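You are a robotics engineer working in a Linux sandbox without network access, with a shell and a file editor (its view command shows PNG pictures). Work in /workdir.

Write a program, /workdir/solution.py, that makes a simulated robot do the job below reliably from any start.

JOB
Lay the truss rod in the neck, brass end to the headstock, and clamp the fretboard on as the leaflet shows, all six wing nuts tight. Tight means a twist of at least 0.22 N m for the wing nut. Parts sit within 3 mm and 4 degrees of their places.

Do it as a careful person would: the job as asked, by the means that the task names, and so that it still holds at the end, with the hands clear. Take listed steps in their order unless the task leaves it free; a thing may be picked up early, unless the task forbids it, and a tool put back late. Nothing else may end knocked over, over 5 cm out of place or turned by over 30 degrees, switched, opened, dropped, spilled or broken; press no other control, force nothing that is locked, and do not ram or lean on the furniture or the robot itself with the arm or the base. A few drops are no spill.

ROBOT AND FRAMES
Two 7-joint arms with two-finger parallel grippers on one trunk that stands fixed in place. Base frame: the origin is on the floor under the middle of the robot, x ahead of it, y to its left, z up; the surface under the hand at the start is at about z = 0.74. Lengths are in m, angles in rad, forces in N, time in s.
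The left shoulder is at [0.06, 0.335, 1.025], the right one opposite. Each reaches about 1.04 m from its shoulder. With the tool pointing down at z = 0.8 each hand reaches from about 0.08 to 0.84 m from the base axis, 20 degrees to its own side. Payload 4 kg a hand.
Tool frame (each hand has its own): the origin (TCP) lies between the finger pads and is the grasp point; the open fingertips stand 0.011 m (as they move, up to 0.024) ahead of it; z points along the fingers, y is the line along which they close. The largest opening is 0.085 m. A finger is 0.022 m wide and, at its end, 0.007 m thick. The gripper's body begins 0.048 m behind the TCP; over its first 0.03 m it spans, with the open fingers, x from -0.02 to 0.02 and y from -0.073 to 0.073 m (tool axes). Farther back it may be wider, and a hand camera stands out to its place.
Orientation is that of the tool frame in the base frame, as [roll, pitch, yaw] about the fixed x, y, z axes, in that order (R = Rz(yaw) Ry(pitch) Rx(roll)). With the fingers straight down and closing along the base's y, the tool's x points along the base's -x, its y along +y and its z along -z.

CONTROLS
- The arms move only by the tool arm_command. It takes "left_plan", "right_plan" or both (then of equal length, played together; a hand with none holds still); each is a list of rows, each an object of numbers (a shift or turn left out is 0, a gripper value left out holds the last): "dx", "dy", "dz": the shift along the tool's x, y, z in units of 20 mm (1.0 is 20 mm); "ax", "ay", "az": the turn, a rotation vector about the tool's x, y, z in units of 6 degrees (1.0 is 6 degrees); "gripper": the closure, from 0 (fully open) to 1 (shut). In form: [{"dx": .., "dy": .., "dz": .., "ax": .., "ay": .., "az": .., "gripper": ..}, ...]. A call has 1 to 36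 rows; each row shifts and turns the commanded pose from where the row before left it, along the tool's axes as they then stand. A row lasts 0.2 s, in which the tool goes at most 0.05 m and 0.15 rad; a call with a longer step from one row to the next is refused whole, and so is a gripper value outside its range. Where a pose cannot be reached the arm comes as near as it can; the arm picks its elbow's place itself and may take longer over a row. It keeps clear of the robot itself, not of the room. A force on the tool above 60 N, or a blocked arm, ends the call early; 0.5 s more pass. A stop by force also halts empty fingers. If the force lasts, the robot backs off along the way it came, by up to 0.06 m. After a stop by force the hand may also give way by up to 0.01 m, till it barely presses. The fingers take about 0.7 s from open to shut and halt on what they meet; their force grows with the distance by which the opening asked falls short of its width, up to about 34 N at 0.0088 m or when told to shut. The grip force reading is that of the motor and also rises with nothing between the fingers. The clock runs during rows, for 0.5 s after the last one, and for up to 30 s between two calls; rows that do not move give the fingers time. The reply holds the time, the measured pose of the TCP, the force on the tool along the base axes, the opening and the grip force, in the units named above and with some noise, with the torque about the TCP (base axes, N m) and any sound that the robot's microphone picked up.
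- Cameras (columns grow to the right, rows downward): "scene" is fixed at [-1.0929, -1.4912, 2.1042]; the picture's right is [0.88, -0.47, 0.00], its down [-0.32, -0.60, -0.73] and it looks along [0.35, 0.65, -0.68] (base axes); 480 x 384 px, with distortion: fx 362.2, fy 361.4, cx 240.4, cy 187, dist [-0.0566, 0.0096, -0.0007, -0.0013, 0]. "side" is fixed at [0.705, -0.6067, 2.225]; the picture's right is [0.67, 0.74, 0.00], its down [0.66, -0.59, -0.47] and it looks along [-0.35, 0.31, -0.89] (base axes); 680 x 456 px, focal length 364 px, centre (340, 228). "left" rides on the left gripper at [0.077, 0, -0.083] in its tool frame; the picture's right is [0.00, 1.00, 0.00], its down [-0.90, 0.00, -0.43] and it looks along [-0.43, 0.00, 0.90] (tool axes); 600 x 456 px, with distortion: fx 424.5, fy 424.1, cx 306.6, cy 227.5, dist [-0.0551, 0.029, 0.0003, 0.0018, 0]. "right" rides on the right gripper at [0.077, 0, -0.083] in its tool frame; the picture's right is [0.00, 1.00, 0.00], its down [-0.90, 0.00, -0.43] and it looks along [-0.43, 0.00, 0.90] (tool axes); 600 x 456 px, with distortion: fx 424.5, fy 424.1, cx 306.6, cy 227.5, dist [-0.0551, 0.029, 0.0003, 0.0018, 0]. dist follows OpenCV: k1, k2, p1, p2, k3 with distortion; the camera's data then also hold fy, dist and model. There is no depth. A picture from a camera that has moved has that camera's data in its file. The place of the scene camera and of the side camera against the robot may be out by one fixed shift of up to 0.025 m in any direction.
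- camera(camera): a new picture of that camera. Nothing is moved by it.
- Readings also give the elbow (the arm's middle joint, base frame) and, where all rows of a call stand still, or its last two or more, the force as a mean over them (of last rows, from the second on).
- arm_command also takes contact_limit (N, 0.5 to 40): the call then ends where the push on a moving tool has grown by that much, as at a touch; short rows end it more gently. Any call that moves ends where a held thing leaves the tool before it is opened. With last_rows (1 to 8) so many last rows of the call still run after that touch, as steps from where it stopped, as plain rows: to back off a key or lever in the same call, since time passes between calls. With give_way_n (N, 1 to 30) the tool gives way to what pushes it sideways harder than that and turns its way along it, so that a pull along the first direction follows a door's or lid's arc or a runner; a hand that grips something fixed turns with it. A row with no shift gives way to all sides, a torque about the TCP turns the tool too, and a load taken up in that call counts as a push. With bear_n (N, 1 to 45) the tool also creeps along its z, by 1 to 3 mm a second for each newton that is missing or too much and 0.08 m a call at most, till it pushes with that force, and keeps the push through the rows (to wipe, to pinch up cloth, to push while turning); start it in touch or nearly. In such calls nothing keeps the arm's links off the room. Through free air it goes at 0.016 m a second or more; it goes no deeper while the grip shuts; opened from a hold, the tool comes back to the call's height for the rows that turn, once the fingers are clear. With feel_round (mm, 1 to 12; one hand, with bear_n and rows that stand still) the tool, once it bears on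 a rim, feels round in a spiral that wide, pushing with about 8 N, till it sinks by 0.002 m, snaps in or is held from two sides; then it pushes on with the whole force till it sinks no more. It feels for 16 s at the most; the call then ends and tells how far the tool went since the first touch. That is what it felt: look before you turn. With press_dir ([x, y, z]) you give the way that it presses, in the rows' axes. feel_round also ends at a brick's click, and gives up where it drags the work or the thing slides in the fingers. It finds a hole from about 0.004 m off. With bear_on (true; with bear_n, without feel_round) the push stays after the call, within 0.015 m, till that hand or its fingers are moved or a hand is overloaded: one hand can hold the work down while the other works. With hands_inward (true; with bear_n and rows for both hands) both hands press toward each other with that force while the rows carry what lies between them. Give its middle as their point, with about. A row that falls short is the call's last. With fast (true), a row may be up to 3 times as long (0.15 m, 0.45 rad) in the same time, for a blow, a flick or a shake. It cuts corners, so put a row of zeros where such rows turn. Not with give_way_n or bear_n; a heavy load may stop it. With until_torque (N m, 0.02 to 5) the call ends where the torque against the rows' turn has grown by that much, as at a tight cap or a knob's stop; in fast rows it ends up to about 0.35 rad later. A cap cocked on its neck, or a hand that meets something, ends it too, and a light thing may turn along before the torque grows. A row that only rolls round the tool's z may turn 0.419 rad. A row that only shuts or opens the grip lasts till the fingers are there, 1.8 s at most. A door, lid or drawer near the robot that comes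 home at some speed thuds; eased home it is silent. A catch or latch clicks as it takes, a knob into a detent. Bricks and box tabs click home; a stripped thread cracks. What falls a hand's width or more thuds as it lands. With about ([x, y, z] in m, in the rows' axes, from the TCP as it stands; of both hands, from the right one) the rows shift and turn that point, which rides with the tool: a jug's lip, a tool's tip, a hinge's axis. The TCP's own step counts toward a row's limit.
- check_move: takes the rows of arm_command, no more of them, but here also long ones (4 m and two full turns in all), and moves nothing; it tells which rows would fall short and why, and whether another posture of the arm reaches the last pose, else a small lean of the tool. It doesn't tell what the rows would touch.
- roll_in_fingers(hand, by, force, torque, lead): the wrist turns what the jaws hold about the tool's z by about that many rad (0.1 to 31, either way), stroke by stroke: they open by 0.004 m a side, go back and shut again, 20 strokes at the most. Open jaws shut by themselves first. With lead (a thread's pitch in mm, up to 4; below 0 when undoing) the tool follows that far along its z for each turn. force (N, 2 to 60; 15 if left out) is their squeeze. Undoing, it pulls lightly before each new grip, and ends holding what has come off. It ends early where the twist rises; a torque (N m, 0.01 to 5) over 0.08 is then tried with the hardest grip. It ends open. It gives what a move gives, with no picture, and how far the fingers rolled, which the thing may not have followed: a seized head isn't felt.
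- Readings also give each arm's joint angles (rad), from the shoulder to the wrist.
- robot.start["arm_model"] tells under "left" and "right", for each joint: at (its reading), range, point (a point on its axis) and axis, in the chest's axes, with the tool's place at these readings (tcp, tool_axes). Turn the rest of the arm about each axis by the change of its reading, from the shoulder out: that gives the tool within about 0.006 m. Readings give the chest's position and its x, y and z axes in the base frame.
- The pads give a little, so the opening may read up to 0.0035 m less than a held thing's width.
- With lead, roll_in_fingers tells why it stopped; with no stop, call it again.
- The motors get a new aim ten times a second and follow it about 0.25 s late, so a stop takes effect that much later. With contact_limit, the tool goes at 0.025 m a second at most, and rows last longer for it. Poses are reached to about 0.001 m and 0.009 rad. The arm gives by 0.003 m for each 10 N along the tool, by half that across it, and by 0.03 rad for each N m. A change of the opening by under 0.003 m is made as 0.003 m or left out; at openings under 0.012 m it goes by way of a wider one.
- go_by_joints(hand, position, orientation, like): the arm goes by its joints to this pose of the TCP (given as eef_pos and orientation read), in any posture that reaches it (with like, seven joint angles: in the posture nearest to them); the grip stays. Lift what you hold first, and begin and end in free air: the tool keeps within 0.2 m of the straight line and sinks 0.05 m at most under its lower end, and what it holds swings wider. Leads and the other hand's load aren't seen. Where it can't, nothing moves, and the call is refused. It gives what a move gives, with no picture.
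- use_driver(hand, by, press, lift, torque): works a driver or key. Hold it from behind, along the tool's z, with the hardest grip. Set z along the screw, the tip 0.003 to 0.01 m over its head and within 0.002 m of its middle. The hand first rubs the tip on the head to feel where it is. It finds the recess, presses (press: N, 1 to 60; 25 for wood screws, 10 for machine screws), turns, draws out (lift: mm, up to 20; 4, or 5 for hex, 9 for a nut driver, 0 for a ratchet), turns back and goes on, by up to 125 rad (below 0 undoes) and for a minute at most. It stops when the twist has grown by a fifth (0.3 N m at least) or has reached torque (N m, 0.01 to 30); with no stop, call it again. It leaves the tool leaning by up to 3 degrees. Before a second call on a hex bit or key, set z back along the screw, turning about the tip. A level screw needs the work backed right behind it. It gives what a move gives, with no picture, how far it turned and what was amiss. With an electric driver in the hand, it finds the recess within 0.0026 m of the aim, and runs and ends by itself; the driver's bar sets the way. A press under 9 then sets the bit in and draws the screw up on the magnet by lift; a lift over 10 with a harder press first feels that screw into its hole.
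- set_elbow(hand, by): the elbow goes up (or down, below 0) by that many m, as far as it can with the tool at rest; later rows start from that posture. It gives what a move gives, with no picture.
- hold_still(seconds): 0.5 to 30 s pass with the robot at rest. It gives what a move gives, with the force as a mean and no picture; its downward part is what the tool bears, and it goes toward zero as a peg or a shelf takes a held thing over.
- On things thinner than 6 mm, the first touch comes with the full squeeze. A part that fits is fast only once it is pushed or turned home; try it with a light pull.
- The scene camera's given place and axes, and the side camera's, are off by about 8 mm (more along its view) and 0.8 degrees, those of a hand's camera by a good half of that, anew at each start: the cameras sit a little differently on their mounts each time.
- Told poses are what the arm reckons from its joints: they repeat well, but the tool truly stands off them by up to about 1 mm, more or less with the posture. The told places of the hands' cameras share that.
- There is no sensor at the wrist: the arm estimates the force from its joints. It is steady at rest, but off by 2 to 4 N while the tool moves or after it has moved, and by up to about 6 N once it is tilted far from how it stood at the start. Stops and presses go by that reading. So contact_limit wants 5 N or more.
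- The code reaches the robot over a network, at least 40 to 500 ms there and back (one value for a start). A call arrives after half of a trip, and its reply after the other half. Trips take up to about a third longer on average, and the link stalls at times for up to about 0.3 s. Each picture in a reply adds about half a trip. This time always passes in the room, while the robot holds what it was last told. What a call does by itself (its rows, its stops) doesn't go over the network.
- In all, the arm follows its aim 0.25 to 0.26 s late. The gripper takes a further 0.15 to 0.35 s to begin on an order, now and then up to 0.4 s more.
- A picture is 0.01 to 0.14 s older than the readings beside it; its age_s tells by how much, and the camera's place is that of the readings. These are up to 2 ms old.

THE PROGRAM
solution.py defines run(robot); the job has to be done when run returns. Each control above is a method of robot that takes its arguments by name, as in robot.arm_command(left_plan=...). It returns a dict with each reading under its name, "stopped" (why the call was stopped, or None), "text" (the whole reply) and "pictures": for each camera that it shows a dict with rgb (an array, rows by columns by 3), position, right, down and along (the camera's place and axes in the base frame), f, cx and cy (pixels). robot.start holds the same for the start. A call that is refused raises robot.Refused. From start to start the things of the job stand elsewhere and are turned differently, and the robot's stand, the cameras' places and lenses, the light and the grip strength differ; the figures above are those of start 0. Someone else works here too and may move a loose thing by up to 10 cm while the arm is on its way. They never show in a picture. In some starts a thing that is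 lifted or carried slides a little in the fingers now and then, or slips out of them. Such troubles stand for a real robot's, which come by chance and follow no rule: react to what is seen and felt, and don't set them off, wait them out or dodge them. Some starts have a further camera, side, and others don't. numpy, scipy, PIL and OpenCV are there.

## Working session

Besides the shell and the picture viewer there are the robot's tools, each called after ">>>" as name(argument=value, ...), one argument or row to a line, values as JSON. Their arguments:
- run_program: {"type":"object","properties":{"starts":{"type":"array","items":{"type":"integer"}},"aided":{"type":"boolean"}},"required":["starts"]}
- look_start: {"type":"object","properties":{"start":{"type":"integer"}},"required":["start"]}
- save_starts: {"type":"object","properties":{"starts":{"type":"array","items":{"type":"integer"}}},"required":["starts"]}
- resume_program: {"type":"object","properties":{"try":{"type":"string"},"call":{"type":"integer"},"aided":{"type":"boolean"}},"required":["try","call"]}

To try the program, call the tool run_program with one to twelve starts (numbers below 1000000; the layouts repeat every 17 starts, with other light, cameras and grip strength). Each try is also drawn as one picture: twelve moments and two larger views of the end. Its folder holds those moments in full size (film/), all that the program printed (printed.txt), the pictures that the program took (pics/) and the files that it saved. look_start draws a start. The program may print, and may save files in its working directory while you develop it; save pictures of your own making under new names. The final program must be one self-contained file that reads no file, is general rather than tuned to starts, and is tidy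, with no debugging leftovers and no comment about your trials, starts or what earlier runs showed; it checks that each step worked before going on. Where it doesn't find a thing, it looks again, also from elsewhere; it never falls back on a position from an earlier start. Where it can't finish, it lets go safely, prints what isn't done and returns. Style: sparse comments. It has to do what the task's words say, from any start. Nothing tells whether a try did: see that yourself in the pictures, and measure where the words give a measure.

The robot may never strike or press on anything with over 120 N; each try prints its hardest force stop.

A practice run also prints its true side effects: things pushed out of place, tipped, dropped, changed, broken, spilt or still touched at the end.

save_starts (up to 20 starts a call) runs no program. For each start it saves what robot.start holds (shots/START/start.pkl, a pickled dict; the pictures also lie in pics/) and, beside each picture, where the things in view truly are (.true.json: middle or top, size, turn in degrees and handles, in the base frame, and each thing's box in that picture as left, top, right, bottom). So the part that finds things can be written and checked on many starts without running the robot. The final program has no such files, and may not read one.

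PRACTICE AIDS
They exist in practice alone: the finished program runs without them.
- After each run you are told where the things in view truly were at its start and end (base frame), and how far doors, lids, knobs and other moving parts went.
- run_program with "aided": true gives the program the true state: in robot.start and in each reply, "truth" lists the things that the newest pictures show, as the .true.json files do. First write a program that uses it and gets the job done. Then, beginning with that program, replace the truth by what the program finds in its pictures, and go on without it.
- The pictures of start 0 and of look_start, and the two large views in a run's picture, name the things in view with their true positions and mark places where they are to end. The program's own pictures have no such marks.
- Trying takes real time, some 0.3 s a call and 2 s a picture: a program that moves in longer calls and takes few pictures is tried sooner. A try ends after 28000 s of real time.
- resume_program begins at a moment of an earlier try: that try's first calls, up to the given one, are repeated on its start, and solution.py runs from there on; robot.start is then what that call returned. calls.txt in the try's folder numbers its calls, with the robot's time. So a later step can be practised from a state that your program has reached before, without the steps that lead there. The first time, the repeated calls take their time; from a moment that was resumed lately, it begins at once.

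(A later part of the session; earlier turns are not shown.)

```bash
cd /workdir && wc -l src/*.py dev/*.py && cat src/a_geometry.py src/b_views.py src/c_parts.py
```

```text
   169 src/a_geometry.py
   257 src/b_views.py
   149 src/c_parts.py
   217 src/d_find.py
   208 src/e_arm.py
   194 src/f_cell.py
   165 src/g_handle.py
   267 src/h_job.py
    12 dev/build.py
     7 dev/ed.py
     1 dev/full.py
    49 dev/geo.py
    13 dev/go.py
    44 dev/lib0.py
     7 dev/m1.py
    15 dev/m10.py
    28 dev/m2.py
     9 dev/m3.py
     9 dev/m4.py
    16 dev/m5.py
     5 dev/m6.py
    26 dev/m7.py
     2 dev/m8.py
    16 dev/m9.py
    13 dev/mont.py
    49 dev/off.py
    79 dev/rec.py
  1626 dev/sol.py
    20 dev/t1.py
     8 dev/t10.py
    23 dev/t11.py
    19 dev/t12.py
    13 dev/t13.py
     9 dev/t14.py
    21 dev/t15.py
    24 dev/t16.py
    15 dev/t17.py
    14 dev/t18.py
     5 dev/t19.py
    10 dev/t2.py
    17 dev/t20.py
     5 dev/t21.py
    15 dev/t22.py
    19 dev/t23.py
    14 dev/t24.py
     7 dev/t25.py
    10 dev/t26.py
    35 dev/t3.py
    19 dev/t4.py
    31 dev/t5.py
    20 dev/t6.py
    47 dev/t7.py
    10 dev/t8.py
     9 dev/t9.py
    10 dev/truths.py
    17 dev/vs.py
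    11 dev/zoom.py
  4129 total
"""Lay a truss rod in a guitar neck and clamp the fretboard on. Lengths are in mm, angles in rad."""
import functools
import itertools
from collections import namedtuple

import cv2
import numpy as np
from scipy import ndimage
from scipy.spatial.transform import Rotation

X, Y, Z = np.eye(3)
DEG = np.pi / 180
DOWN = np.diag([-1.0, 1.0, -1.0])


class Trouble(Exception):
    """A step did not work."""


# ---------------------------------------------------------------- geometry

def rot(vector):
    return Rotation.from_rotvec(np.asarray(vector, float)).as_matrix()


def rotvec(matrix):
    return Rotation.from_matrix(matrix[:3, :3]).as_rotvec()


def frame(position=(0, 0, 0), axes=np.eye(3)):
    pose = np.eye(4)
    pose[:3, :3], pose[:3, 3] = axes, position
    return pose


def flat(x, y, z, yaw):
    return frame((x, y, z), rot(Z * yaw))


def inv(pose):
    return frame(-pose[:3, :3].T @ pose[:3, 3], pose[:3, :3].T)


def carry(pose, points):
    return np.asarray(points, float) @ pose[:3, :3].T + pose[:3, 3]


def shifted(pose, shift):
    return frame(shift) @ pose


def nudged(pose, change):
    """The pose shifted and turned about its own origin, along the axes that it is given in."""
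    return frame(pose[:3, 3] + change[:3], rot(change[3:]) @ pose[:3, :3])


def difference(pose, other):
    """The change by which other has to be nudged to become pose."""
    return np.r_[pose[:3, 3] - other[:3, 3], rotvec(pose[:3, :3] @ other[:3, :3].T)]


def heading(pose):
    return np.arctan2(pose[1, 0], pose[0, 0])


def wrap(angle, period=2 * np.pi):
    return (angle + period / 2) % period - period / 2


def norm(vectors):
    return np.linalg.norm(vectors, axis=-1)


def unit(vectors):
    vectors = np.asarray(vectors, float)
    return vectors / np.maximum(norm(vectors), 1e-9)[..., None]


def angle_between(a, b):
    return np.arccos(np.clip(unit(a) @ unit(b), -1, 1))


def swing(a, b):
    """The least rotation that takes direction a to direction b."""
    return rot(unit(np.cross(a, b)) * angle_between(a, b))


class Box:
    def __init__(self, low, high, pose=np.eye(4)):
        low, high = np.minimum(low, high), np.maximum(low, high)
        self.half = (high - low) / 2
        self.pose = pose @ frame((low + high) / 2)

    def placed(self, pose):
        return Box(-self.half, self.half, pose @ self.pose)

    def distance(self, points):
        gap = np.abs(carry(inv(self.pose), points)) - self.half
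        return norm(np.maximum(gap, 0)) + np.minimum(gap.max(-1), 0)

    def grown(self, margin):
        return Box(-self.half - margin, self.half + margin, self.pose)

    def corners(self):
        return carry(self.pose, self.half * list(itertools.product((-1, 1), repeat=3)))

    def surface(self, step):
        ticks = [np.linspace(-h, h, int(2 * h / step) + 2) for h in self.half]
        grid = np.stack(np.meshgrid(*ticks), -1).reshape(-1, 3)
        return carry(self.pose, grid[(np.abs(grid) >= self.half - 1e-6).any(1)])

    def hides(self, eye, points, margin=0.0):
        to_box = inv(self.pose)
        start = carry(to_box, eye)
        way = carry(to_box, points) - start
        way[np.abs(way) < 1e-9] = 1e-9
        a, b = (-self.half - margin - start) / way, (self.half + margin - start) / way
        enter, leave = np.minimum(a, b).max(1), np.maximum(a, b).min(1)
        return (enter < leave) & (enter < 1) & (leave > 0)


class Obstacles:
    def __init__(self, boxes):
        self.boxes = boxes
        self.poses = np.array([inv(box.pose)[:3] for box in boxes])
        self.halves = np.array([box.half for box in boxes])

    def distances(self, points, chosen=slice(None)):
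        local = self.poses[chosen, :, :3] @ points.T + self.poses[chosen, :, 3:]
        gap = np.abs(local) - self.halves[chosen, :, None]
        return np.linalg.norm(np.maximum(gap, 0), axis=1) + np.minimum(gap.max(1), 0)

    def gap(self, clouds, pose, far=25.0):
        """The least distance to point clouds that ride on pose, up to far."""
        for cloud in clouds:
            points = carry(pose, cloud)
            middle = points.mean(0, keepdims=True)
            near = self.distances(middle)[:, 0] < norm(points - middle).max() + far
            far = min(far, self.distances(points, near).min(initial=far))
        return far


def fingertip(opening):
    """How far the fingertips stand ahead of the TCP."""
    return 24 - 0.93 * (57.15 - np.sqrt(57.15 ** 2 - (opening / 2 - 5) ** 2))


def finger_boxes(opening):
    tip, side = fingertip(opening), opening / 2
    boxes = []
    for s in (-1, 1):
        boxes += [Box((-11, s * side, tip - 38), (11, s * (side + 7), tip)),
                  Box((-8, s * (side + 6), tip - 42), (8, s * (side + 14), tip - 12)),
                  Box((-14, s * side, tip - 56), (14, s * (side + 22), tip - 40)),
                  Box((-20, s * side, tip - 85), (20, s * (side + 36), tip - 54))]
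    return boxes


HAND_BODY = [Box((-22, -48, -80), (22, 48, -48)), Box((30, -28, -125), (108, 28, -68)),
             Box((-42, -48, -220), (42, 48, -76)), Box((-50, -50, -360), (50, 50, -220))]


@functools.lru_cache(None)
def hand_clouds(opening):
    """Points on the hand, the fingertips first."""
    boxes = finger_boxes(opening)
    return [np.concatenate([box.surface(4) for box in boxes[0::4] + boxes[1::4]]),
            np.concatenate([box.grown(1).surface(9) for box in boxes[2::4] + boxes[3::4]]),
            *(box.grown(2).surface(12) for box in HAND_BODY)]


# ---------------------------------------------------------------- pictures and edge fitting

MOUNT = frame((77, 0, -83), Rotation.from_euler("zy", (90, -25.5), degrees=True).as_matrix())

# Colour changes across an edge, in a picture that is balanced so that the bench is (1, 1, 1).
DARKER = np.array([-1, -1, -1]) / 3
LESS_RED = np.array([-1.0, 1, 0])
LESS_BLUE = np.array([1.0, 0, -1])
LESS_YELLOW = np.array([0, -1.0, 1])
ANY = np.zeros(3)


class View:
    """A hand camera's picture. Its place follows the arm's calibration."""

    def __init__(self, arm, picture):
        self.arm, self.opening, self.rgb = arm, arm.opening, picture["rgb"]
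        axes = np.array([picture["right"], picture["down"], picture["along"]], float).T
        self.told = frame(np.array(picture["position"]) * 1000 - arm.offset, rot(rotvec(axes))) @ inv(MOUNT)
        self.focal = np.array([picture["f"], picture.get("fy", picture["f"])])
        self.centre = np.array([picture["cx"], picture["cy"]])
        self.lens = np.array(picture.get("dist", np.zeros(5)), float)
        self.size = np.array(self.rgb.shape[1::-1])

    @property
    def tool(self):
        return self.arm.base @ self.told

    @property
    def camera(self):
        return self.tool @ self.arm.mount

    @property
    def image(self):
        return self.rgb.astype(np.float32) / self.arm.bench_colour

    def pixels(self, local):
        k1, k2, p1, p2, k3 = self.lens
        x, y = np.clip(local[..., :2] / np.maximum(local[..., 2:], 1), -2, 2).T
        r2 = x * x + y * y
        gain = 1 + r2 * (k1 + r2 * (k2 + r2 * k3))
        bent = np.array([x * gain + 2 * p1 * x * y + p2 * (r2 + 2 * x * x),
                         y * gain + 2 * p2 * x * y + p1 * (r2 + 2 * y * y)]).T
        return bent * self.focal + self.centre

    def project(self, points):
        return self.pixels(carry(inv(self.camera), points))

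    def on_level(self, uv, z):
        """Where the ray through a pixel meets a level plane."""
        ray = np.r_[(uv - self.centre) / self.focal, 1]
        for _ in range(4):
            ray[:2] += (uv - self.pixels(ray * 100)) / self.focal
        ray = self.camera[:3, :3] @ ray
        return self.camera[:3, 3] + ray * (z - self.camera[2, 3]) / ray[2]

    def sees(self, points, blockers=(), border=4, fingers=True):
        uv = self.project(points)
        free = ((uv > border) & (uv < self.size - 1 - border)).all(-1)
        if fingers:
            blockers = [*blockers, *(box.placed(self.tool) for box in finger_boxes(self.opening))]
        for box in blockers:
            free[free] = ~box.hides(self.camera[:3, 3], points[free], 1.2)
        return free

    def free_mask(self, blockers=()):
        """1 where the picture shows something other than the blockers and the hand's own fingers."""
        mask = np.zeros(self.rgb.shape[:2], np.float32)
        mask[2:-2, 2:-2] = 1
        for box in [*blockers, *(box.placed(self.tool) for box in finger_boxes(self.opening))]:
            local = carry(inv(self.camera), box.grown(2).surface(max(box.half) / 2))
            if (local[:, 2] > 15).any():
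                cv2.fillConvexPoly(mask, cv2.convexHull(np.int32(self.pixels(local[local[:, 2] > 15]))), 0)
        return mask


def sample(image, uv):
    uv = uv.astype(np.float32)
    return cv2.remap(image, uv[..., 0], uv[..., 1], cv2.INTER_LINEAR, borderMode=cv2.BORDER_REPLICATE)


# Points on edges: the face's normal, the normal of the face beyond the edge, the colour change
# from the one to the other, and whether the edge counts only where it is an outline.
Edges = namedtuple("Edges", "point along face beyond colour outline")


def edges_at(points, along, face, beyond, colour, outline):
    columns = [np.broadcast_to(np.asarray(c, float), points.shape) for c in (along, face, beyond, colour)]
    return Edges(points, *columns, np.full(len(points), outline))


def line(a, b, face, beyond, colour, step=6.0, outline=False):
    a, b = np.array(a, float), np.array(b, float)
    count = max(2, int(norm(b - a) / step))
    points = a + (b - a) * ((np.arange(count) + 0.5) / count)[:, None]
    return edges_at(points, unit(b - a), face, beyond, colour, outline)


def ring(centre, radius, colour, hole=False, count=16, face=Z, outline=False):
    angles = np.arange(count) * 2 * np.pi / count
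    out = np.c_[np.cos(angles), np.sin(angles), 0 * angles]
    return edges_at(np.add(centre, out * radius), np.cross(Z, out), face, -out if hole else out, colour, outline)


def polygon(corners, z, colour, step=6.0, face=Z, outline=False):
    """The rim of a level face whose corners run anticlockwise."""
    ends = [np.array([x, y, z], float) for x, y in corners]
    return join(*(line(a + unit(b - a) * 2, b - unit(b - a) * 2, face, unit(np.cross(b - a, Z)), colour, step, outline)
                  for a, b in zip(ends, ends[1:] + ends[:1])))


def rectangle(x0, x1, half):
    return [(x0, -half), (x1, -half), (x1, half), (x0, half)]


def flanks(eye, foot, length, radius, colour, step=2.0):
    """The two outlines of an upright cylinder as seen from eye."""
    way = (eye - foot) * (1, 1, 0)
    cosine = min(radius / max(norm(way), 1e-6), 0.99)
    outs = [unit(way) * cosine + s * np.cross(Z, unit(way)) * np.sqrt(1 - cosine ** 2) for s in (-1, 1)]
    return join(*(line(foot + out * radius, foot + out * radius + Z * length, unit(way), out, colour, step)
                  for out in outs))


def join(*parts):
    return Edges(*(np.concatenate(column) for column in zip(*parts)))


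def pick(edges, keep):
    return Edges(*(column[keep] for column in edges))


class Trace:
    """How strongly a picture shows a shape's edges near where a pose puts them. Without a pose the shape is the hand's."""

    def __init__(self, view, shape, pose, reach, blockers=()):
        self.view = view
        placed = view.tool if pose is None else pose
        eye = carry(inv(placed), view.camera[:3, 3])
        edges = shape(eye) if callable(shape) else shape
        sight = unit(eye - edges.point)
        front, behind = (sight * edges.face).sum(1), (sight * edges.beyond).sum(1)
        keep = np.where(edges.outline, front * behind < 0, front > 0.1)
        keep &= view.sees(carry(placed, edges.point), blockers, fingers=pose is not None)
        edges, front, behind = pick(edges, keep), front[keep], behind[keep]
        self.edges, self.points = edges, edges.point
        if not len(self.points):
            return
        self.uv = view.project(carry(placed, edges.point))
        along = unit(view.project(carry(placed, edges.point + edges.along * 0.1)) - self.uv)
        outward = np.where((front > 0)[:, None], edges.beyond, edges.face)
        out = view.project(carry(placed, edges.point + outward * 0.1)) - self.uv
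        self.across = along[:, ::-1] * (1, -1)
        self.across *= np.sign((self.across * out).sum(1))[:, None]
        self.offsets = np.arange(-2 * int(reach + 3), 2 * int(reach + 3) + 1) / 2
        image = view.image
        spots = self.uv[:, None] + self.across[:, None] * self.offsets[:, None]
        profile = sum(sample(image, spots + along[:, None] * k) for k in (-1, 0, 1)) / 3
        slope = 2 * ndimage.gaussian_filter1d(profile, 1.6, axis=1, order=1)
        signed = (slope * edges.colour[:, None]).sum(2)
        strength = np.where(edges.colour.any(1)[:, None], signed, norm(slope) / 1.7)
        self.strength = np.maximum(strength, 0)
        self.level = ndimage.gaussian_filter1d(profile.mean(2), 4, axis=1) + 0.25
        self.settle(reach)

    def settle(self, reach):
        """Take the clearest edge near each point."""
        s = self.strength
        peak = np.zeros(s.shape, bool)
        peak[:, 2:-2] = (s[:, 2:-2] >= s[:, 1:-3]) & (s[:, 2:-2] > s[:, 3:-1])
        worth = s * peak * np.exp(-0.7 * (self.offsets / reach) ** 2) * (np.abs(self.offsets) <= reach)
        rows, best = np.arange(len(s)), np.clip(worth.argmax(1), 1, s.shape[1] - 2)
        a, b, c = s[rows, best - 1], s[rows, best], s[rows, best + 1]
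        self.found = self.offsets[best] + np.clip(0.25 * (c - a) / np.maximum(2 * b - a - c, 1e-9), -0.25, 0.25)
        self.weight = np.clip((b / self.level[rows, best] - 0.008) / 0.03, 0, 1) * (worth.max(1) > 0)

    def travel(self, pose):
        """How far across their edges the points move in the picture if the shape has this pose."""
        uv = self.view.project(carry(self.view.tool if pose is None else pose, self.points))
        return ((uv - self.uv) * self.across).sum(1)

    def misses(self, pose):
        return self.travel(pose) - self.found

    def agreement(self, pose, within=1.2):
        return (np.abs(self.misses(pose)) < within) * np.minimum(2 * self.weight, 1)


def traces(views, shape, pose, reach, blockers=()):
    made = (Trace(view, shape, pose, reach, blockers) for view in views)
    return [trace for trace in made if len(trace.points)]


def solve(misses, weights, spread, scale, start=None, rounds=4):
    """Robust least squares for parameters that are expected within spread of zero."""
    spread = np.asarray(spread, float)
    x = np.zeros(len(spread)) if start is None else start / np.maximum(spread, 1e-12)
    for _ in range(rounds):
        r = misses(x * spread)
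        slopes = np.array([(misses((x + 1e-3 * e) * spread) - r) / 1e-3 if s else 0 * r
                           for e, s in zip(np.eye(len(x)), spread)]).T
        step = np.zeros(len(x))
        for _ in range(4):
            w = 0.5 * weights / (1 + ((r + slopes @ step) / scale) ** 2)
            step = np.linalg.solve(slopes.T @ (w[:, None] * slopes) + np.eye(len(x)), -slopes.T @ (w * r) - x)
        x += step
    return x * spread


def moved(pose, change, about):
    """The pose shifted along and turned round the axes of about."""
    return about @ frame(change[:3], rot(change[3:])) @ inv(about) @ pose


def search(views, shape, pose, span, blockers=(), about=None):
    """The best pose on a grid of shifts and turns; span gives their extent along and round the axes of about."""
    about = pose if about is None else about
    pixel = min(norm(view.camera[:3, 3] - pose[:3, 3]) for view in views) / views[0].focal[0]
    found = traces(views, shape, pose, 4, blockers)
    if not found:
        return pose
    points = carry(inv(about) @ pose, np.concatenate([trace.points for trace in found]))
    levers = np.r_[1, 1, 1, [norm(np.cross(axis, points)).max() + 1 for axis in (X, Y, Z)]]
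    moves, extent = np.diag(1 / levers)[np.nonzero(span)], (span * levers)[np.nonzero(span)]
    step = max(1.5 * pixel, extent.max() / 10)
    grid = np.array(list(itertools.product(*(np.arange(-(e // step), e // step + 1) * step for e in extent))))
    score = np.zeros(len(grid))
    for trace in traces(views, shape, pose, min(norm(extent) / pixel + 2, 70), blockers):
        slopes = np.array([trace.travel(moved(pose, move, about)) for move in moves])
        seen = np.minimum(trace.strength / trace.level / 0.06, 1)
        seen = ndimage.gaussian_filter1d(ndimage.maximum_filter1d(seen, 1 + 2 * int(step / pixel), axis=1), 1.5, axis=1)
        index = np.clip(np.round(2 * (grid @ slopes - trace.offsets[0])), 0, seen.shape[1] - 1).astype(int)
        score += seen[np.arange(len(seen)), index].sum(1)
    return moved(pose, grid[np.argmax(score * (1 - 0.02 * norm(grid) / extent.max()))] @ moves, about)


def refine(views, shape, pose, spread, blockers=(), reaches=(5, 3, 2), about=None):
    """Fit a pose to the edges; spread is along and round the axes of about. Returns it with the edges' agreement."""
    about = pose if about is None else about
    change, found = np.zeros(6), []
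    for reach in reaches:
        found = traces(views, shape, moved(pose, change, about), reach, blockers)
        if not found:
            return pose, 0.0
        change = solve(lambda c: np.concatenate([t.misses(moved(pose, c, about)) for t in found]),
                       np.concatenate([t.weight for t in found]), spread, reach / 4, change, 2)
    pose = moved(pose, change, about)
    return pose, agreement(found, pose)


def agreement(found, pose):
    """The share of the edges in view that agree, of those that run along the part or of the others if that is less."""
    agree = np.concatenate([t.agreement(pose) for t in found])
    along = np.concatenate([np.abs(t.edges.along[:, 0]) > 0.8 for t in found])
    return min(agree.sum() / max(len(agree), 20), *((agree[kind].sum() + 2) / (kind.sum() + 2) for kind in (along, ~along)))


# ---------------------------------------------------------------- the parts
# A part's frame lies in the middle of its top face, with x along it (toward the headstock) and z up.

NECK_TOP = 47.5
PIN_HOLES = np.array([(-195.0, 12, 0), (195, -12, 0)])
CHANNEL = (-203.6, 222.8, 3.6)
PIN_TOP, BAR_TOP, STUD_TOP = 19.5, 42.0, 53.5
PITCH, LEAD_IN = 1.25, 3.6
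STUDS = np.array([(x, y, STUD_TOP) for x in (-150, 0, 150) for y in (47, -47)], float)
TAPER = [(-235, -28.3), (235, -21), (235, 21), (-235, 28.3)]

NECK = join(polygon(rectangle(*CHANNEL)[::-1], 0, DARKER, 5),
            *(line((x, -2.2, 0), (x, 2.2, 0), Z, X * s, DARKER, 1) for x, s in ((CHANNEL[0], 1), (CHANNEL[1], -1))),
            *(ring(hole, 2.8, DARKER, hole=True, count=24) for hole in PIN_HOLES),
            pick(*(lambda e: (e, e.point[:, 0] < 234))(polygon(TAPER, 0, LESS_RED, 8, outline=True))))

FINGERS = join(*(part for s in (-1, 1) for part in (
    line((11, s * 43.9, -24), (11, s * 43.9, 4), X, -s * Y, DARKER, 2),
    line((11, s * 49, -24), (11, s * 49, -3), X, s * Y, DARKER, 2),
    line((11, s * 44.8, -26.4), (11, s * 48.2, -26.4), X, -Z, DARKER, 0.7),
    line((10, s * 43.5, 8.7), (10, s * 48, 8.7), X, Z, -DARKER, 0.7),
    line((-5, s * 42.5, 10.8), (5, s * 42.5, 10.8), -s * Y, Z, -DARKER, 1.5),
    line((-11, s * 42.5, -18), (-11, s * 42.5, 4), -s * Y, -X, -DARKER, 2))))

JIG_BOXES = [Box((-256, -66, -NECK_TOP), (426, 66, -22)), Box((-235, -28, -22), (0, 28, 0)),
             Box((0, -24.6, -22), (235, 24.6, 0)), Box((235, -39, -22), (417, 39, 0))]
STUD_BOXES = [Box(stud - (4, 4, 76), stud + (4, 4, 0)) for stud in STUDS]
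LEAFLET_BOX = Box((-216, -130, 0), (216, 3, 305), frame(axes=rot(X * 30 * DEG)))
REST_BOXES = [Box((-152, -35, -23), (152, 35, -14)), *(Box((x - 7, -33, -14), (x + 7, 33, -6)) for x in (-130, 130))]


def block(corners, height, colour, step):
    """The outline of a prism."""
    return join(polygon(corners, 0, colour, step, outline=True), polygon(corners, -height, colour, step, -Z, True))


def rod_edges(eye):
    across = unit((eye + Z * 4.5) * (0, 1, 1))
    parts = []
    for out in (np.cross(X, across), np.cross(across, X)):
        rim = np.sign(out) * (0, 1, 2.5) + out * 2 - Z * 4.5
        parts.append(line(rim - X * 196, rim + X * 186, across, out, LESS_BLUE, 5))
    ends = ((-212.3, ANY, False), (-199.8, LESS_BLUE, False), (190.3, LESS_BLUE, False), (212.3, LESS_YELLOW, True))
    return join(*parts, *(line((x, -1.6, 0), (x, 1.6, 0), Z, X * np.sign(x), colour, 0.5, outline)
                          for x, colour, outline in ends))


def pin_edges(eye):
    ends = ((0, Z), (-30, -Z))
    return join(flanks(eye, -Z * 28.5, 27, 2.5, LESS_YELLOW, 1.0),
                *(ring(Z * z - face * depth, radius, LESS_YELLOW, face=face, outline=True)
                  for z, face in ends for depth, radius in ((0, 1.8), (1, 2.5))))


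DOTS = [(x, 0) for x in (149.7, 89.6, 36.1, -11.6, -125.5, -155.6, -182.2)] + [(-73.5, 10), (-73.5, -10)]
FRETBOARD_EDGES = join(block(TAPER, 6, ANY, 12), *(ring((x, y, 0), 3.1, DARKER) for x, y in DOTS),
                       *(ring(hole, 2.9, ANY, hole=True) for hole in PIN_HOLES))
CAUL_EDGES = join(polygon(rectangle(-220, 220, 25), 0, DARKER),
                  *(ring(hole, 3.2, DARKER, hole=True, count=24) for hole in PIN_HOLES))
BAR_EDGES = join(block(rectangle(-62, 62, 12.4), 11.5, LESS_RED, 3),
                 *(ring((x, 0, 0), 4.85, DARKER, hole=True, count=24) for x in (-47, 47)))
BOARD_EDGES = join(block(rectangle(-85, 85, 70), 9, LESS_RED, 6),
                   polygon([(-45, -60), (45, -60), (45, -36), (-45, -36)], 12, DARKER, 3))
BOARD_PINS = np.array([(-28.0, -48, 32), (28, -48, 32)])

# The wing nut's frame lies in the middle of its underside, with x along the wings.
WING = np.array([(8.5, 2.4), (11.5, 3.4), (19.3, 12.3), (19.3, 17.8), (16.3, 20.7), (12.6, 20.3), (6.6, 10)])
WING_HALF, HUB, BORE, HUB_TOP = 1.6, 8.3, 4.15, 10.0
HUB_FACES = ((0, -Z), (HUB_TOP, Z))
NUT_EDGES = join(
    *(line((s * a[0], t * WING_HALF, a[1]), (s * b[0], t * WING_HALF, b[1]), t * Y,
           unit((s * (b - a)[1], 0, (a - b)[0])), ANY, 1.5)
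      for a, b in zip(WING, WING[1:]) for s in (-1, 1) for t in (-1, 1)),
    *(ring(Z * z, radius, ANY, radius == BORE, 32, face) for z, face in HUB_FACES for radius in (BORE, HUB)),
    *(edges_at(e.point, e.along, e.beyond, e.face, ANY, True)
      for e in (ring(Z * z, HUB, ANY, False, 32, face) for z, face in HUB_FACES)))


def nut_surface(step=1.6):
    """Evenly spread points on a wing nut, and their normals."""
    spots = []
    for a, b in itertools.product(np.arange(-19.6, 21, step), repeat=2):
        if BORE < np.hypot(a, b) < HUB:
            spots += [(a, b, z, *face) for z, face in HUB_FACES]
        if cv2.pointPolygonTest(np.float32(WING), (abs(a), b), False) > 0 and (abs(a) > HUB or b > HUB_TOP):
            spots += [(a, s * WING_HALF, b, *(s * Y)) for s in (-1, 1)]
    for angle, z in itertools.product(np.arange(0, 2 * np.pi, step / HUB), np.arange(step / 2, HUB_TOP, step)):
        out = rot(Z * angle) @ X
        spots.append((*(out * HUB + Z * z), *out))
    for (a, b), s, y in itertools.product(zip(WING, WING[1:]), (-1, 1), (-step / 2, step / 2)):
        out = unit(b - a)[::-1] * (1, -1)
        spots += [(s * x, y, z, s * out[0], 0, out[1]) for x, z in np.linspace(a, b, round(norm(b - a) / step) + 1)[1:]]
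    return np.hsplit(np.array(spots, np.float32), 2)


NUT_POINTS, NUT_NORMALS = nut_surface()

# Where the jaws may take a part: the line along which they close, how far below it the fingertips may reach,
# and by how many degrees the hand may be turned against that line, for the jaws to pull the part straight.
Pinch = namedtuple("Pinch", "point axis width depths cost skews", defaults=(0, (0,)))


def both_ways(degrees):
    return np.unique([degrees, np.negative(degrees)]) * DEG


class Part:
    def __init__(self, name, edges, boxes, pinches=(), leans=(0,), rolls=(0,), spare=12.0, cloud=None):
        self.name, self.edges, self.boxes, self.pinches, self.spare = name, edges, boxes, pinches, spare
        self.leans, self.rolls = both_ways(leans), both_ways(rolls)
        self.cloud = np.concatenate([box.surface(5) for box in boxes]) if cloud is None else cloud
        self.long = np.ptp(self.cloud[:, 0]) > 300

    def apart(self, pose, other):
        return norm(carry(pose, self.cloud) - carry(other, self.cloud)).max()


ROD = Part("truss rod", rod_edges, [Box((-212.5, -3, -9), (212.5, 3, 0))],
           [Pinch((x, 0, -4), Y, 6, (3.4,), abs(x) / 40) for x in (0, -15, 15)], (0, 10), (0, 4, 8, 12))
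FRETBOARD = Part("fretboard", FRETBOARD_EDGES, [Box((-235, -27, -6), (0, 27, 0)), Box((0, -23.5, -6), (235, 23.5, 0))],
                 [Pinch((x, 0, -2), Y, 49.3 - 0.031 * x, (10, 7, 3), abs(x + 25) / 40) for x in (-25, 22)], (0, 10, 20), spare=10)
CAUL = Part("caul", CAUL_EDGES, [Box((-220, -25, -24), (220, 25, 0))],
            [Pinch((x, 0, -10), Y, 50, (12, 6)) for x in (-22, 22)], (0, 10, 20, 30), spare=10)
BAR = Part("clamp bar", BAR_EDGES, [Box((-62, -12.5, -12), (62, 12.5, 0))],
           [Pinch((x, 0, -3), Y, 25, (7.3,), abs(x) / 40, (0, 15, 30, 45, 55)) for x in (0, -18, 18)], range(0, 51, 10), (0, 5))
PIN = Part("pin", pin_edges, [Box((-2.5, -2.5, -30), (2.5, 2.5, 0))],
           [Pinch((0, 0, -5), rot(Z * a * DEG) @ Y, 5, (10,)) for a in range(0, 180, 15)], (0, 8, 16, 24, 32))
BOARD = Part("nut board", BOARD_EDGES, [Box((-85, -70, -9), (85, 70, 0)), Box((-45, -60, 0), (45, -36, 12)),
                                        *(Box((x - 3, y - 3, 0), (x + 3, y + 3, 12)) for x in (-57.5, 0, 57.5) for y in (2, 46))])
BY_HUB = Pinch((0, 0, 7), Y, 17, (5.5,), 0, (0, 12))
BY_TIPS = Pinch((0, 0, 15), X, 39, (7.2, 5, 3))
BY_ENDS = Pinch((0, 0, 10), Z, 18, (7.2, 5, 3), 0, (0, 12))
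NUT = Part("wing nut", NUT_EDGES, [Box((-7.5, -7.5, 0), (7.5, 7.5, 10)), Box((-19.5, -1.6, 9), (19.5, 1.6, 21)), Box((-14, -1.6, 3), (14, 1.6, 9))],
           [BY_HUB, BY_TIPS, BY_ENDS], (0, 10, 20, 30, 36, 45, 54), (0, 8), cloud=NUT_POINTS[::3])


class Thing:
    def __init__(self, part, pose, vague=False):
        self.part, self.pose, self.vague, self.fitted = part, pose, vague, False

    @property
    def boxes(self):
        return [box.placed(self.pose) for box in ([Box((-21, -21, 0), (21, 21, 26))] if self.vague else self.part.boxes)]

    @property
    def middle(self):
        return carry(self.pose, self.part.cloud.mean(0))
```

```bash
cd /workdir && cat src/d_find.py src/e_arm.py
```

```text
# ---------------------------------------------------------------- finding things

class Tints:
    """Colours as logarithms against the bench's."""

    def __init__(self, image):
        r, g, b = np.moveaxis(np.log(image + 0.015), -1, 0)
        self.red, self.yellow, self.light = r - g, g - b, g


class Map(Tints):
    """Views laid flat on a level plane."""

    def __init__(self, views, z, blockers=(), area=None, step=2.0):
        self.step = step
        self.points = np.stack(np.meshgrid(np.arange(200, 1020, step), np.arange(-800, 800, step), z, indexing="ij"), -1)[:, :, 0]
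        shape = self.points.shape[:2]
        image, best = np.ones((*shape, 3), np.float32), np.zeros(shape)
        for view in views:
            uv = view.project(self.points.reshape(-1, 3)).reshape(*shape, 2)
            eye = view.camera[:3, 3]
            worth = (sample(view.free_mask(blockers), uv) > 0.99) * (eye[2] - z) / norm(self.points - eye) ** 3
            blur = 0.4 * step * view.focal[0] / (eye[2] - z)
            image[worth > best] = sample(cv2.GaussianBlur(view.image, (0, 0), blur), uv)[worth > best]
            best = np.maximum(best, worth)
        super().__init__(image)
        self.seen = best > 0
        if area is not None:
            self.seen &= above(area, self.points)

    def match(self, likeness, outline, yaws, count=1, band=8.0):
        """The best places for an outline that is like that inside and unlike it in a band around, with their scores."""
        like = (likeness(self) * self.seen).astype(np.float32)
        half = int((norm(np.array(outline)).max() + band) / self.step) + 2

        def corners(yaw, middle):
            return [np.int32((np.array(outline) @ rot(Z * yaw)[:2, :2].T / self.step + middle)[:, ::-1] * 16)]

        def best_at(yaw):
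            inside = cv2.fillPoly(np.zeros((2 * half + 1,) * 2, np.uint8), corners(yaw, half), 1, shift=4)
            around = (cv2.distanceTransform(1 - inside, cv2.DIST_L2, 3) <= band / self.step) - inside
            kernel = np.float32(inside / inside.sum() - 0.5 * around / around.sum())
            score = cv2.filter2D(like, -1, kernel, borderType=cv2.BORDER_CONSTANT)
            return float(score.max()), yaw, np.unravel_index(score.argmax(), score.shape)

        found = []
        for _ in range(count):
            score, yaw, cell = max(map(best_at, yaws))
            found.append((flat(*self.points[cell], yaw), score))
            cv2.fillPoly(like, corners(yaw, cell), 0, shift=4)
        return found


def above(box, points):
    return box.distance(points * (1, 1, 0) + Z * box.pose[2, 3]) < 0


def bench_colour(views, bench):
    """The commonest colour in front of the robot."""
    points = np.array([(x, y, bench) for x in range(300, 900, 10) for y in range(-400, 400, 10)], float)
    colours = np.log(1.0 + np.concatenate([sample(v.rgb, v.project(points[v.sees(points)])[None])[0] for v in views]))
    spots = np.c_[np.diff(colours) / 0.04, colours[:, 1] / 0.15]
    near = norm(spots[::20, None] - spots) < 1
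    return np.exp(colours[near[near.sum(1).argmax()]].mean(0)).astype(np.float32)


def ramp(values, none, full):
    return np.clip((values - none) / (full - none), 0, 1)


def neck_like(m):
    return ramp(m.red, 0.1, 0.18) * ramp(m.red, 0.5, 0.4) * ramp(m.light, -0.85, -0.6) * ramp(m.yellow, -0.02, 0.04)


def bench_like(m):
    return ramp(np.abs(m.red), 0.1, 0.06) * ramp(np.abs(m.yellow), 0.14, 0.08) * ramp(m.light, -0.6, -0.45)


def paper_like(m):
    return ramp(m.yellow, -0.06, -0.14) * ramp(m.light, -0.5, -0.2)


def rod_like(m):
    return ramp(m.yellow, -0.15, -0.45) * ramp(m.red, -0.05, -0.25)


def fretboard_like(m):
    return ramp(m.light, -0.5, -0.75) * ramp(m.red, 0.05, 0.12) * ramp(m.red, 0.5, 0.4) * ramp(m.yellow, 0.08, 0.02)


def caul_like(m):
    around = cv2.GaussianBlur(np.clip(m.light, -0.3, 0.3), (0, 0), 40 / m.step)
    return bench_like(m) * ramp(m.light - around, -0.1, 0.2)


def board_like(m):
    return ramp(m.red, 0.05, 0.11) * ramp(m.red, 0.3, 0.25) * ramp(m.light, -0.15, -0.3) * ramp(m.yellow, -0.08, -0.03)


def bar_like(m):
    return ramp(m.red, 0.4, 0.6)


def steel_like(m):
    return ramp(m.yellow, -0.07, -0.17) * ramp(m.red, -0.35, -0.25) * ramp(m.red, 0.1, 0.0)


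def find_bench(views, z):
    """The bench's top as a box."""
    m = Map(views, z, step=4.0)
    labels, _ = ndimage.label(ndimage.binary_opening((bench_like(m) > 0.5) & m.seen, iterations=2))
    points = m.points[labels == np.bincount(labels.ravel())[1:].argmax() + 1]
    return Box(points.min(0) - Z * 100, points.max(0))


def find_jig(views, z):
    m = Map(views, z + NECK_TOP)
    side = [(-235, 28), (235, 21), (273, 38), (387, 38), (417, 12)]
    body = side + [(x, -y) for x, y in side[::-1]]
    pose, score = m.match(neck_like, body, np.pi / 2 + np.arange(-12, 12.1, 1.5) * DEG)[0]
    return pose if score > 0.3 else None


def find_leaflet(views, bench):
    """The pose of the leaflet's lower edge."""
    m = Map(views, bench.corners()[-1, 2], area=bench)
    pose, score = m.match(paper_like, rectangle(-210, 210, 10), np.pi / 2 + np.arange(-30, 31) * DEG)[0]
    return pose @ frame((0, 11, 0)) if score > 0.5 else None


def find_patches(views, likeness, z, areas, blockers, bench):
    """Where patches of some colour and of an area in that range lie on the bench, the best seen first."""
    found = []
    for view in views:
        free = view.free_mask(blockers)
        like = likeness(Tints(cv2.GaussianBlur(view.image, (0, 0), 0.8))) * free > 0.5
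        _, _, stats, middles = cv2.connectedComponentsWithStats(np.uint8(ndimage.binary_closing(like)))
        for (left, top, wide, high, pixels), uv in zip(stats[1:], middles[1:]):
            point = view.on_level(uv, z)
            way = view.camera[:3, 3] - point
            scale = norm(way) / view.focal[0]
            if areas[0] < pixels * scale ** 2 < areas[1] and max(wide, high) * scale < 75 and above(bench.grown(-6), point):
                whole = free[max(top - 2, 0):top + high + 2, max(left - 2, 0):left + wide + 2].all()
                found.append((norm(way) / unit(way)[2] ** 2 * (1 if whole else 3), point))
    points = []
    for _, point in sorted(found, key=lambda item: item[0]):
        if all(norm(point - other) > 20 for other in points):
            points.append(point)
    return points


def steel_maps(views, blockers=()):
    """For each view +1 where it shows bare steel, -1 where it does not and 0 where something is in the way."""
    return [(2 * steel_like(Tints(cv2.GaussianBlur(v.image, (0, 0), 0.7))) - 1) * v.free_mask(blockers) for v in views]


def nut_scores(views, maps, places, axes):
    """How well nut poses explain the steel in the pictures. Faces that mirror the bench do not look like steel."""
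    scores = 0
    for view, steel in zip(views, maps):
        sight = np.einsum("ni,nij->nj", unit(view.camera[:3, 3] - places), axes)
        facing = sight @ NUT_NORMALS.T
        upward = 2 * facing * (axes[:, 2] @ NUT_NORMALS.T) - (sight * axes[:, 2]).sum(1)[:, None]
        weight = np.maximum(facing, 0) * ramp(upward, -0.25, 0.15)
        middle = places.mean(0)
        slopes = (view.project(middle + np.eye(3)) - view.project(middle - np.eye(3))) / 2
        uv = view.project(places)[:, None] + NUT_POINTS @ (axes.transpose(0, 2, 1) @ slopes)
        scores += (sample(steel, uv) * weight).sum(1)
    return scores / len(views)


def fit_nut(views, point, floor, blockers=()):
    """Search all poses of a wing nut about a point. Returns the best with its score."""
    chance = np.random.default_rng(0)
    maps = steel_maps(views, blockers)
    turns = Rotation.from_quat(chance.normal(size=(3000, 4)))
    middles = point + chance.normal(size=(3000, 3)) * (2, 2, 4)
    for generation in range(14):
        width = 0.75 ** generation
        axes = turns.as_matrix()
        places = middles - 10 * axes[:, :, 2]
        blurred = [cv2.GaussianBlur(steel, (0, 0), 0.5 + 3 * width) for steel in maps]
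        sunk = np.maximum(floor - 0.5 - places[:, 2] - (axes[:, 2] @ NUT_POINTS.T).min(1), 0)
        scores = nut_scores(views, blurred, places, axes) - 2 * sunk
        order = np.argsort(-scores)
        best = frame(places[order[0]], axes[order[0]]), scores[order[0]]
        parents = np.repeat(order[:max(10, int(150 * width))], 10 if generation < 5 else 20)
        steps = chance.normal(size=(len(parents), 6)) * width * (np.diff(parents, prepend=-1) == 0)[:, None]
        turns, middles = Rotation.from_rotvec(0.25 * steps[:, 3:]) * turns[parents], middles[parents] + 2.5 * steps[:, :3]
    return best


LOOKS = [(BOARD, 1, board_like, rectangle(-85, 85, 70), 9), (ROD, 1, rod_like, rectangle(-196, 196, 3.5), 9),
         (FRETBOARD, 1, fretboard_like, TAPER, 23), (CAUL, 1, caul_like, rectangle(-220, 220, 25), 24),
         (BAR, 3, bar_like, rectangle(-62, 62, 12.5), 12)]


def fit_flat(views, part, pose, along, across, turn, blockers=()):
    pose = search(views, part.edges, pose, (along, across, 0, 0, 0, turn), blockers)
    return refine(views, part.edges, pose, (3, 3, 0.7, 0.002, 0.0007, 0.03), blockers)


def find_flat(views, level, part, likeness, outline, yaw, count):
    """Poses of flat parts, which mostly lie along the jig."""
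    found, span = [], (10, 6, (1.5 if part.long else 4) * DEG)
    for turns in ([np.arange(-10, 11)] if part.long else []) + [np.arange(-90, 90, 1.5 if part.long else 4)]:
        for start, score in level.match(likeness, outline, yaw + turns * DEG, count + 1):
            if score > 0.25 and len(found) < count:
                fits = [fit_flat(views, part, start @ flat(0, 0, 0, turn), *span) for turn in (0, np.pi)]
                pose, share = max(fits, key=lambda fit: fit[1])
                if share > 0.5 and all(norm(pose[:3, 3] - other[:3, 3]) > 15 for other in found):
                    found.append(pose)
        if len(found) == count:
            break
    return found


# ---------------------------------------------------------------- the arms

UPPER_ARM, FOREARM, WRIST = 420.8, 314.3, 309.5
OPEN = 85.0


def hand_axes(camera_side, lean=0.0, toward=None):
    """Fingers down with the camera on the side of that heading, then leaning toward a heading (the same if left out)."""
    toward = camera_side if toward is None else toward
    return rot(np.array([np.sin(toward), -np.cos(toward), 0]) * lean) @ rot(Z * (camera_side + np.pi)) @ DOWN


def lean_of(pose):
    return angle_between(pose[:3, 2], -Z)


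def straightened(pose):
    return frame(pose[:3, 3], swing(pose[:3, 2], -Z) @ pose[:3, :3])


class Arm:
    def __init__(self, cell, name):
        self.cell, self.name = cell, name
        self.side = 1 if name == "left" else -1
        self.shoulder = np.array([60.0, 335 * self.side, 1025])
        self.base, self.mount = np.eye(4), MOUNT
        self.bench_colour = np.float32([165, 146, 117])
        self.offset = np.array(cell.readings["pictures"][name]["position"]) * 1000 - (self.told @ MOUNT)[:3, 3]
        self.told_aim, self.moves = self.told, 0
        self.load, self.in_hand, self.origin = None, None, None
        self.posture = [*self.reading("joint angles")[:6].tolist(), 0.0]
        self.closure = 1 - min(self.opening / OPEN, 1)

    def reading(self, what):
        return np.array(self.cell.readings[f"{self.name}_{what}"], float)

    @property
    def told(self):
        return frame(self.reading("eef_pos") * 1000, Rotation.from_euler("xyz", self.reading("orientation")).as_matrix())

    @property
    def tool(self):
        return self.base @ self.told

    @property
    def aim(self):
        return self.base @ self.told_aim

    @property
    def opening(self):
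        return float(self.reading("width")) * 1000

    @property
    def force(self):
        return self.reading("ft_force")

    @property
    def boxes(self):
        return [box.placed(self.tool) for box in HAND_BODY + finger_boxes(self.opening)]

    @property
    def wound_up(self):
        """Whether the shoulder has swung round into a posture in which it soon meets its stop."""
        return abs(self.reading("joint angles")[0]) > 2.2

    def clouds(self, opening):
        """Points on the hand and on what it holds."""
        return hand_clouds(round(opening)) + ([carry(self.in_hand, self.load.part.cloud)] if self.load else [])

    def bearing(self, point):
        return np.arctan2(*(point - self.shoulder)[1::-1])

    def level_heading(self, pose):
        return heading(straightened(pose))

    def twist(self, pose):
        """About where the last joint stands in this pose."""
        return wrap(-self.side * (self.level_heading(pose) - self.bearing(pose[:3, 3] - WRIST * pose[:3, 2])))

    def stretch(self, pose):
        return norm(pose[:3, 3] - WRIST * pose[:3, 2] - self.shoulder)

    def reaches(self, pose, slack=0.0):
        """With a slack of 1 right up to the joints' ends."""
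        wrist = pose[:3, 3] - WRIST * pose[:3, 2]
        span = norm(wrist - self.shoulder)
        if not 290 - 30 * slack < span < 724 + 9 * slack or wrist[0] < 190 - 50 * slack or wrist[2] < 850 - 20 * slack:
            return False
        if abs(self.twist(pose)) > 2.75 + 0.4 * slack:
            return False
        along = unit(wrist - self.shoulder)
        part = (UPPER_ARM ** 2 - FOREARM ** 2 + span ** 2) / (2 * span)
        elbow = self.shoulder + along * part + unit(Z - along * along[2]) * np.sqrt(max(UPPER_ARM ** 2 - part ** 2, 0))
        return angle_between(wrist - elbow, pose[:3, 2]) < 1.9 + 0.12 * slack

    def raised(self, pose, z):
        """The pose at that height or above, drawn in as far as the arm's length demands."""
        pose = shifted(pose, Z * max(0, z - pose[2, 3]))
        inward = unit((self.shoulder - pose[:3, 3] + WRIST * pose[:3, 2]) * (1, 1, 0))
        options = [shifted(pose, inward * far) for far in range(0, 200, 10)]
        return next((option for option in options if self.reaches(option, 0.6)), pose)

    def strain(self, pose):
        stretch = self.stretch(pose)
        return 0.06 * self.twist(pose) ** 2 + max(stretch - 680, 0) / 100 + max(400 - stretch, 0) / 200 + stretch / 2000

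    def play(self, poses, closures=None, **options):
        """Send poses as rows. Returns why the motion ended early, or None."""
        for first in range(0, len(poses), 36):
            rows, before = [], self.aim
            for k, pose in enumerate(poses[first:first + 36], first):
                step, before = inv(before) @ pose, pose
                values = np.r_[step[:3, 3] / 20, rotvec(step) / (6 * DEG)]
                rows.append(dict(zip(("dx", "dy", "dz", "ax", "ay", "az"), values.tolist())))
                if closures is not None and closures[k] != self.closure:
                    self.closure = rows[-1]["gripper"] = closures[k]
            stopped = self.cell.call("arm_command", **{f"{self.name}_plan": rows}, **options)
            self.told_aim = inv(self.base) @ before
            if self.load:
                self.load.pose = self.tool @ self.in_hand
            lag = difference(self.told, self.told_aim)
            if stopped or "bear_n" in options or norm(lag[:3]) > 8 or norm(lag[3:]) > 4 * DEG:
                self.told_aim, self.moves = self.told, 0
                if stopped or "bear_n" not in options:
                    return stopped or "the arm fell short"
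        return None

    def line(self, start, goal, step=40.0, turn=0.13):
        """Poses along a straight, eased way. The hand turns the way round that its last joint allows."""
        twist = self.twist(start)
        if np.array_equal(start, self.aim):
            joint = self.reading("joint angles")[6]
            twist = joint + wrap(twist - joint) if abs(twist) > 2.4 else twist
        bearings = [self.bearing(pose[:3, 3] - WRIST * pose[:3, 2]) for pose in (start, goal)]
        first = self.level_heading(start)
        spin = wrap(bearings[1] - bearings[0]) - self.side * (self.twist(goal) - twist)
        leans = [rotvec(swing(-Z, pose[:3, 2])) for pose in (start, goal)]
        rows = max(norm(goal[:3, 3] - start[:3, 3]) / step, (abs(spin) + norm(leans[1] - leans[0])) / turn)
        pace = np.ones(max(int(np.ceil(rows)), 1))
        pace = np.r_[0.5, pace, 0.5] if rows > 1.5 else pace
        return [frame(start[:3, 3] + (goal[:3, 3] - start[:3, 3]) * s,
                      rot(leans[0] + (leans[1] - leans[0]) * s) @ hand_axes(first + spin * s))
                for s in np.cumsum(pace) / pace.sum()]

    def route(self, goals, **pace):
        poses = [self.aim]
        for goal in goals:
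            poses += self.line(poses[-1], goal, **pace)
        return poses[1:]

    def move(self, *goals, opening=None, **pace):
        """Through free air."""
        poses = self.route(goals, **pace)
        stopped = self.play(poses, None if opening is None else [1 - opening / OPEN] * len(poses))
        if stopped:
            raise Trouble(f"the {self.name} hand was stopped on its way: {stopped}")
        self.moves += 1
        self.told_aim = nudged(self.told_aim, difference(self.told, self.told_aim) / min(self.moves + 1, 7))

    def unwind(self):
        self.cell.call("go_by_joints", hand=self.name, position=self.reading("eef_pos").tolist(),
                       orientation=self.reading("orientation").tolist(), like=self.posture)
        self.told_aim, self.moves = self.told, 0

    def square_up(self, goal):
        """The motors turn the hand in steps: try aims near the goal till one leaves it true about the vertical."""
        for k in range(8):
            if abs(difference(self.tool, goal)[5]) < 0.1 * DEG:
                break
            self.play([nudged(goal, np.r_[0, 0, 0, np.cos(2.4 * k), np.sin(2.4 * k), 0.5 * np.cos(1.5 * k)] * 0.35 * DEG)] * 2)

    def slide(self, shifts, **options):
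        """Through these shifts from where the tool is aimed."""
        return self.play([shifted(self.aim, shift) for shift in shifts], **options)

    def turning(self, angle, pace=0.39, centre=None):
        """Poses that turn the hand clockwise, as seen from above, about its own z or a parallel line through centre."""
        count, pivot = int(np.ceil(abs(angle) / pace)), frame(self.aim[:3, 3] if centre is None else centre, self.aim[:3, :3])
        return [pivot @ flat(0, 0, 0, angle * (k + 1) / count) @ inv(pivot) @ self.aim for k in range(count)]

    def jaws(self, opening):
        self.play([self.aim] * 2, [1 - opening / OPEN] * 2)

    def feel(self, way, limit=6.0, step=1.0):
        """Go that way until something is touched. Returns how far the tool went."""
        start, count = self.tool[:3, 3], int(np.ceil(norm(way) / step))
        self.slide([way * (k + 1) / count for k in range(count)], contact_limit=limit)
        return (self.tool[:3, 3] - start) @ unit(way)

    def feel_round(self, width, force=8.0):
        """Bear down and feel for a hole. Returns how far the tool sank."""
        start = self.tool[2, 3]
        self.play([self.aim] * 2, bear_n=force, feel_round=width, press_dir=(-self.aim[2, :3]).tolist())
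        return start - self.tool[2, 3]

    def look(self):
        return View(self, self.cell.picture(self.name))

    def view_poses(self, target, distance, twists, slants):
        """Poses in reach from which the camera looks at target; a slant of 0 is straight down."""
        target = np.asarray(target, float)
        for slant, twist in itertools.product(slants, twists):
            axes = hand_axes(self.bearing(target) - self.side * twist, 25.5 * DEG - slant)
            pose = frame(target - axes @ (MOUNT[:3, 3] + MOUNT[:3, 2] * distance), axes)
            if self.reaches(pose):
                yield pose
```

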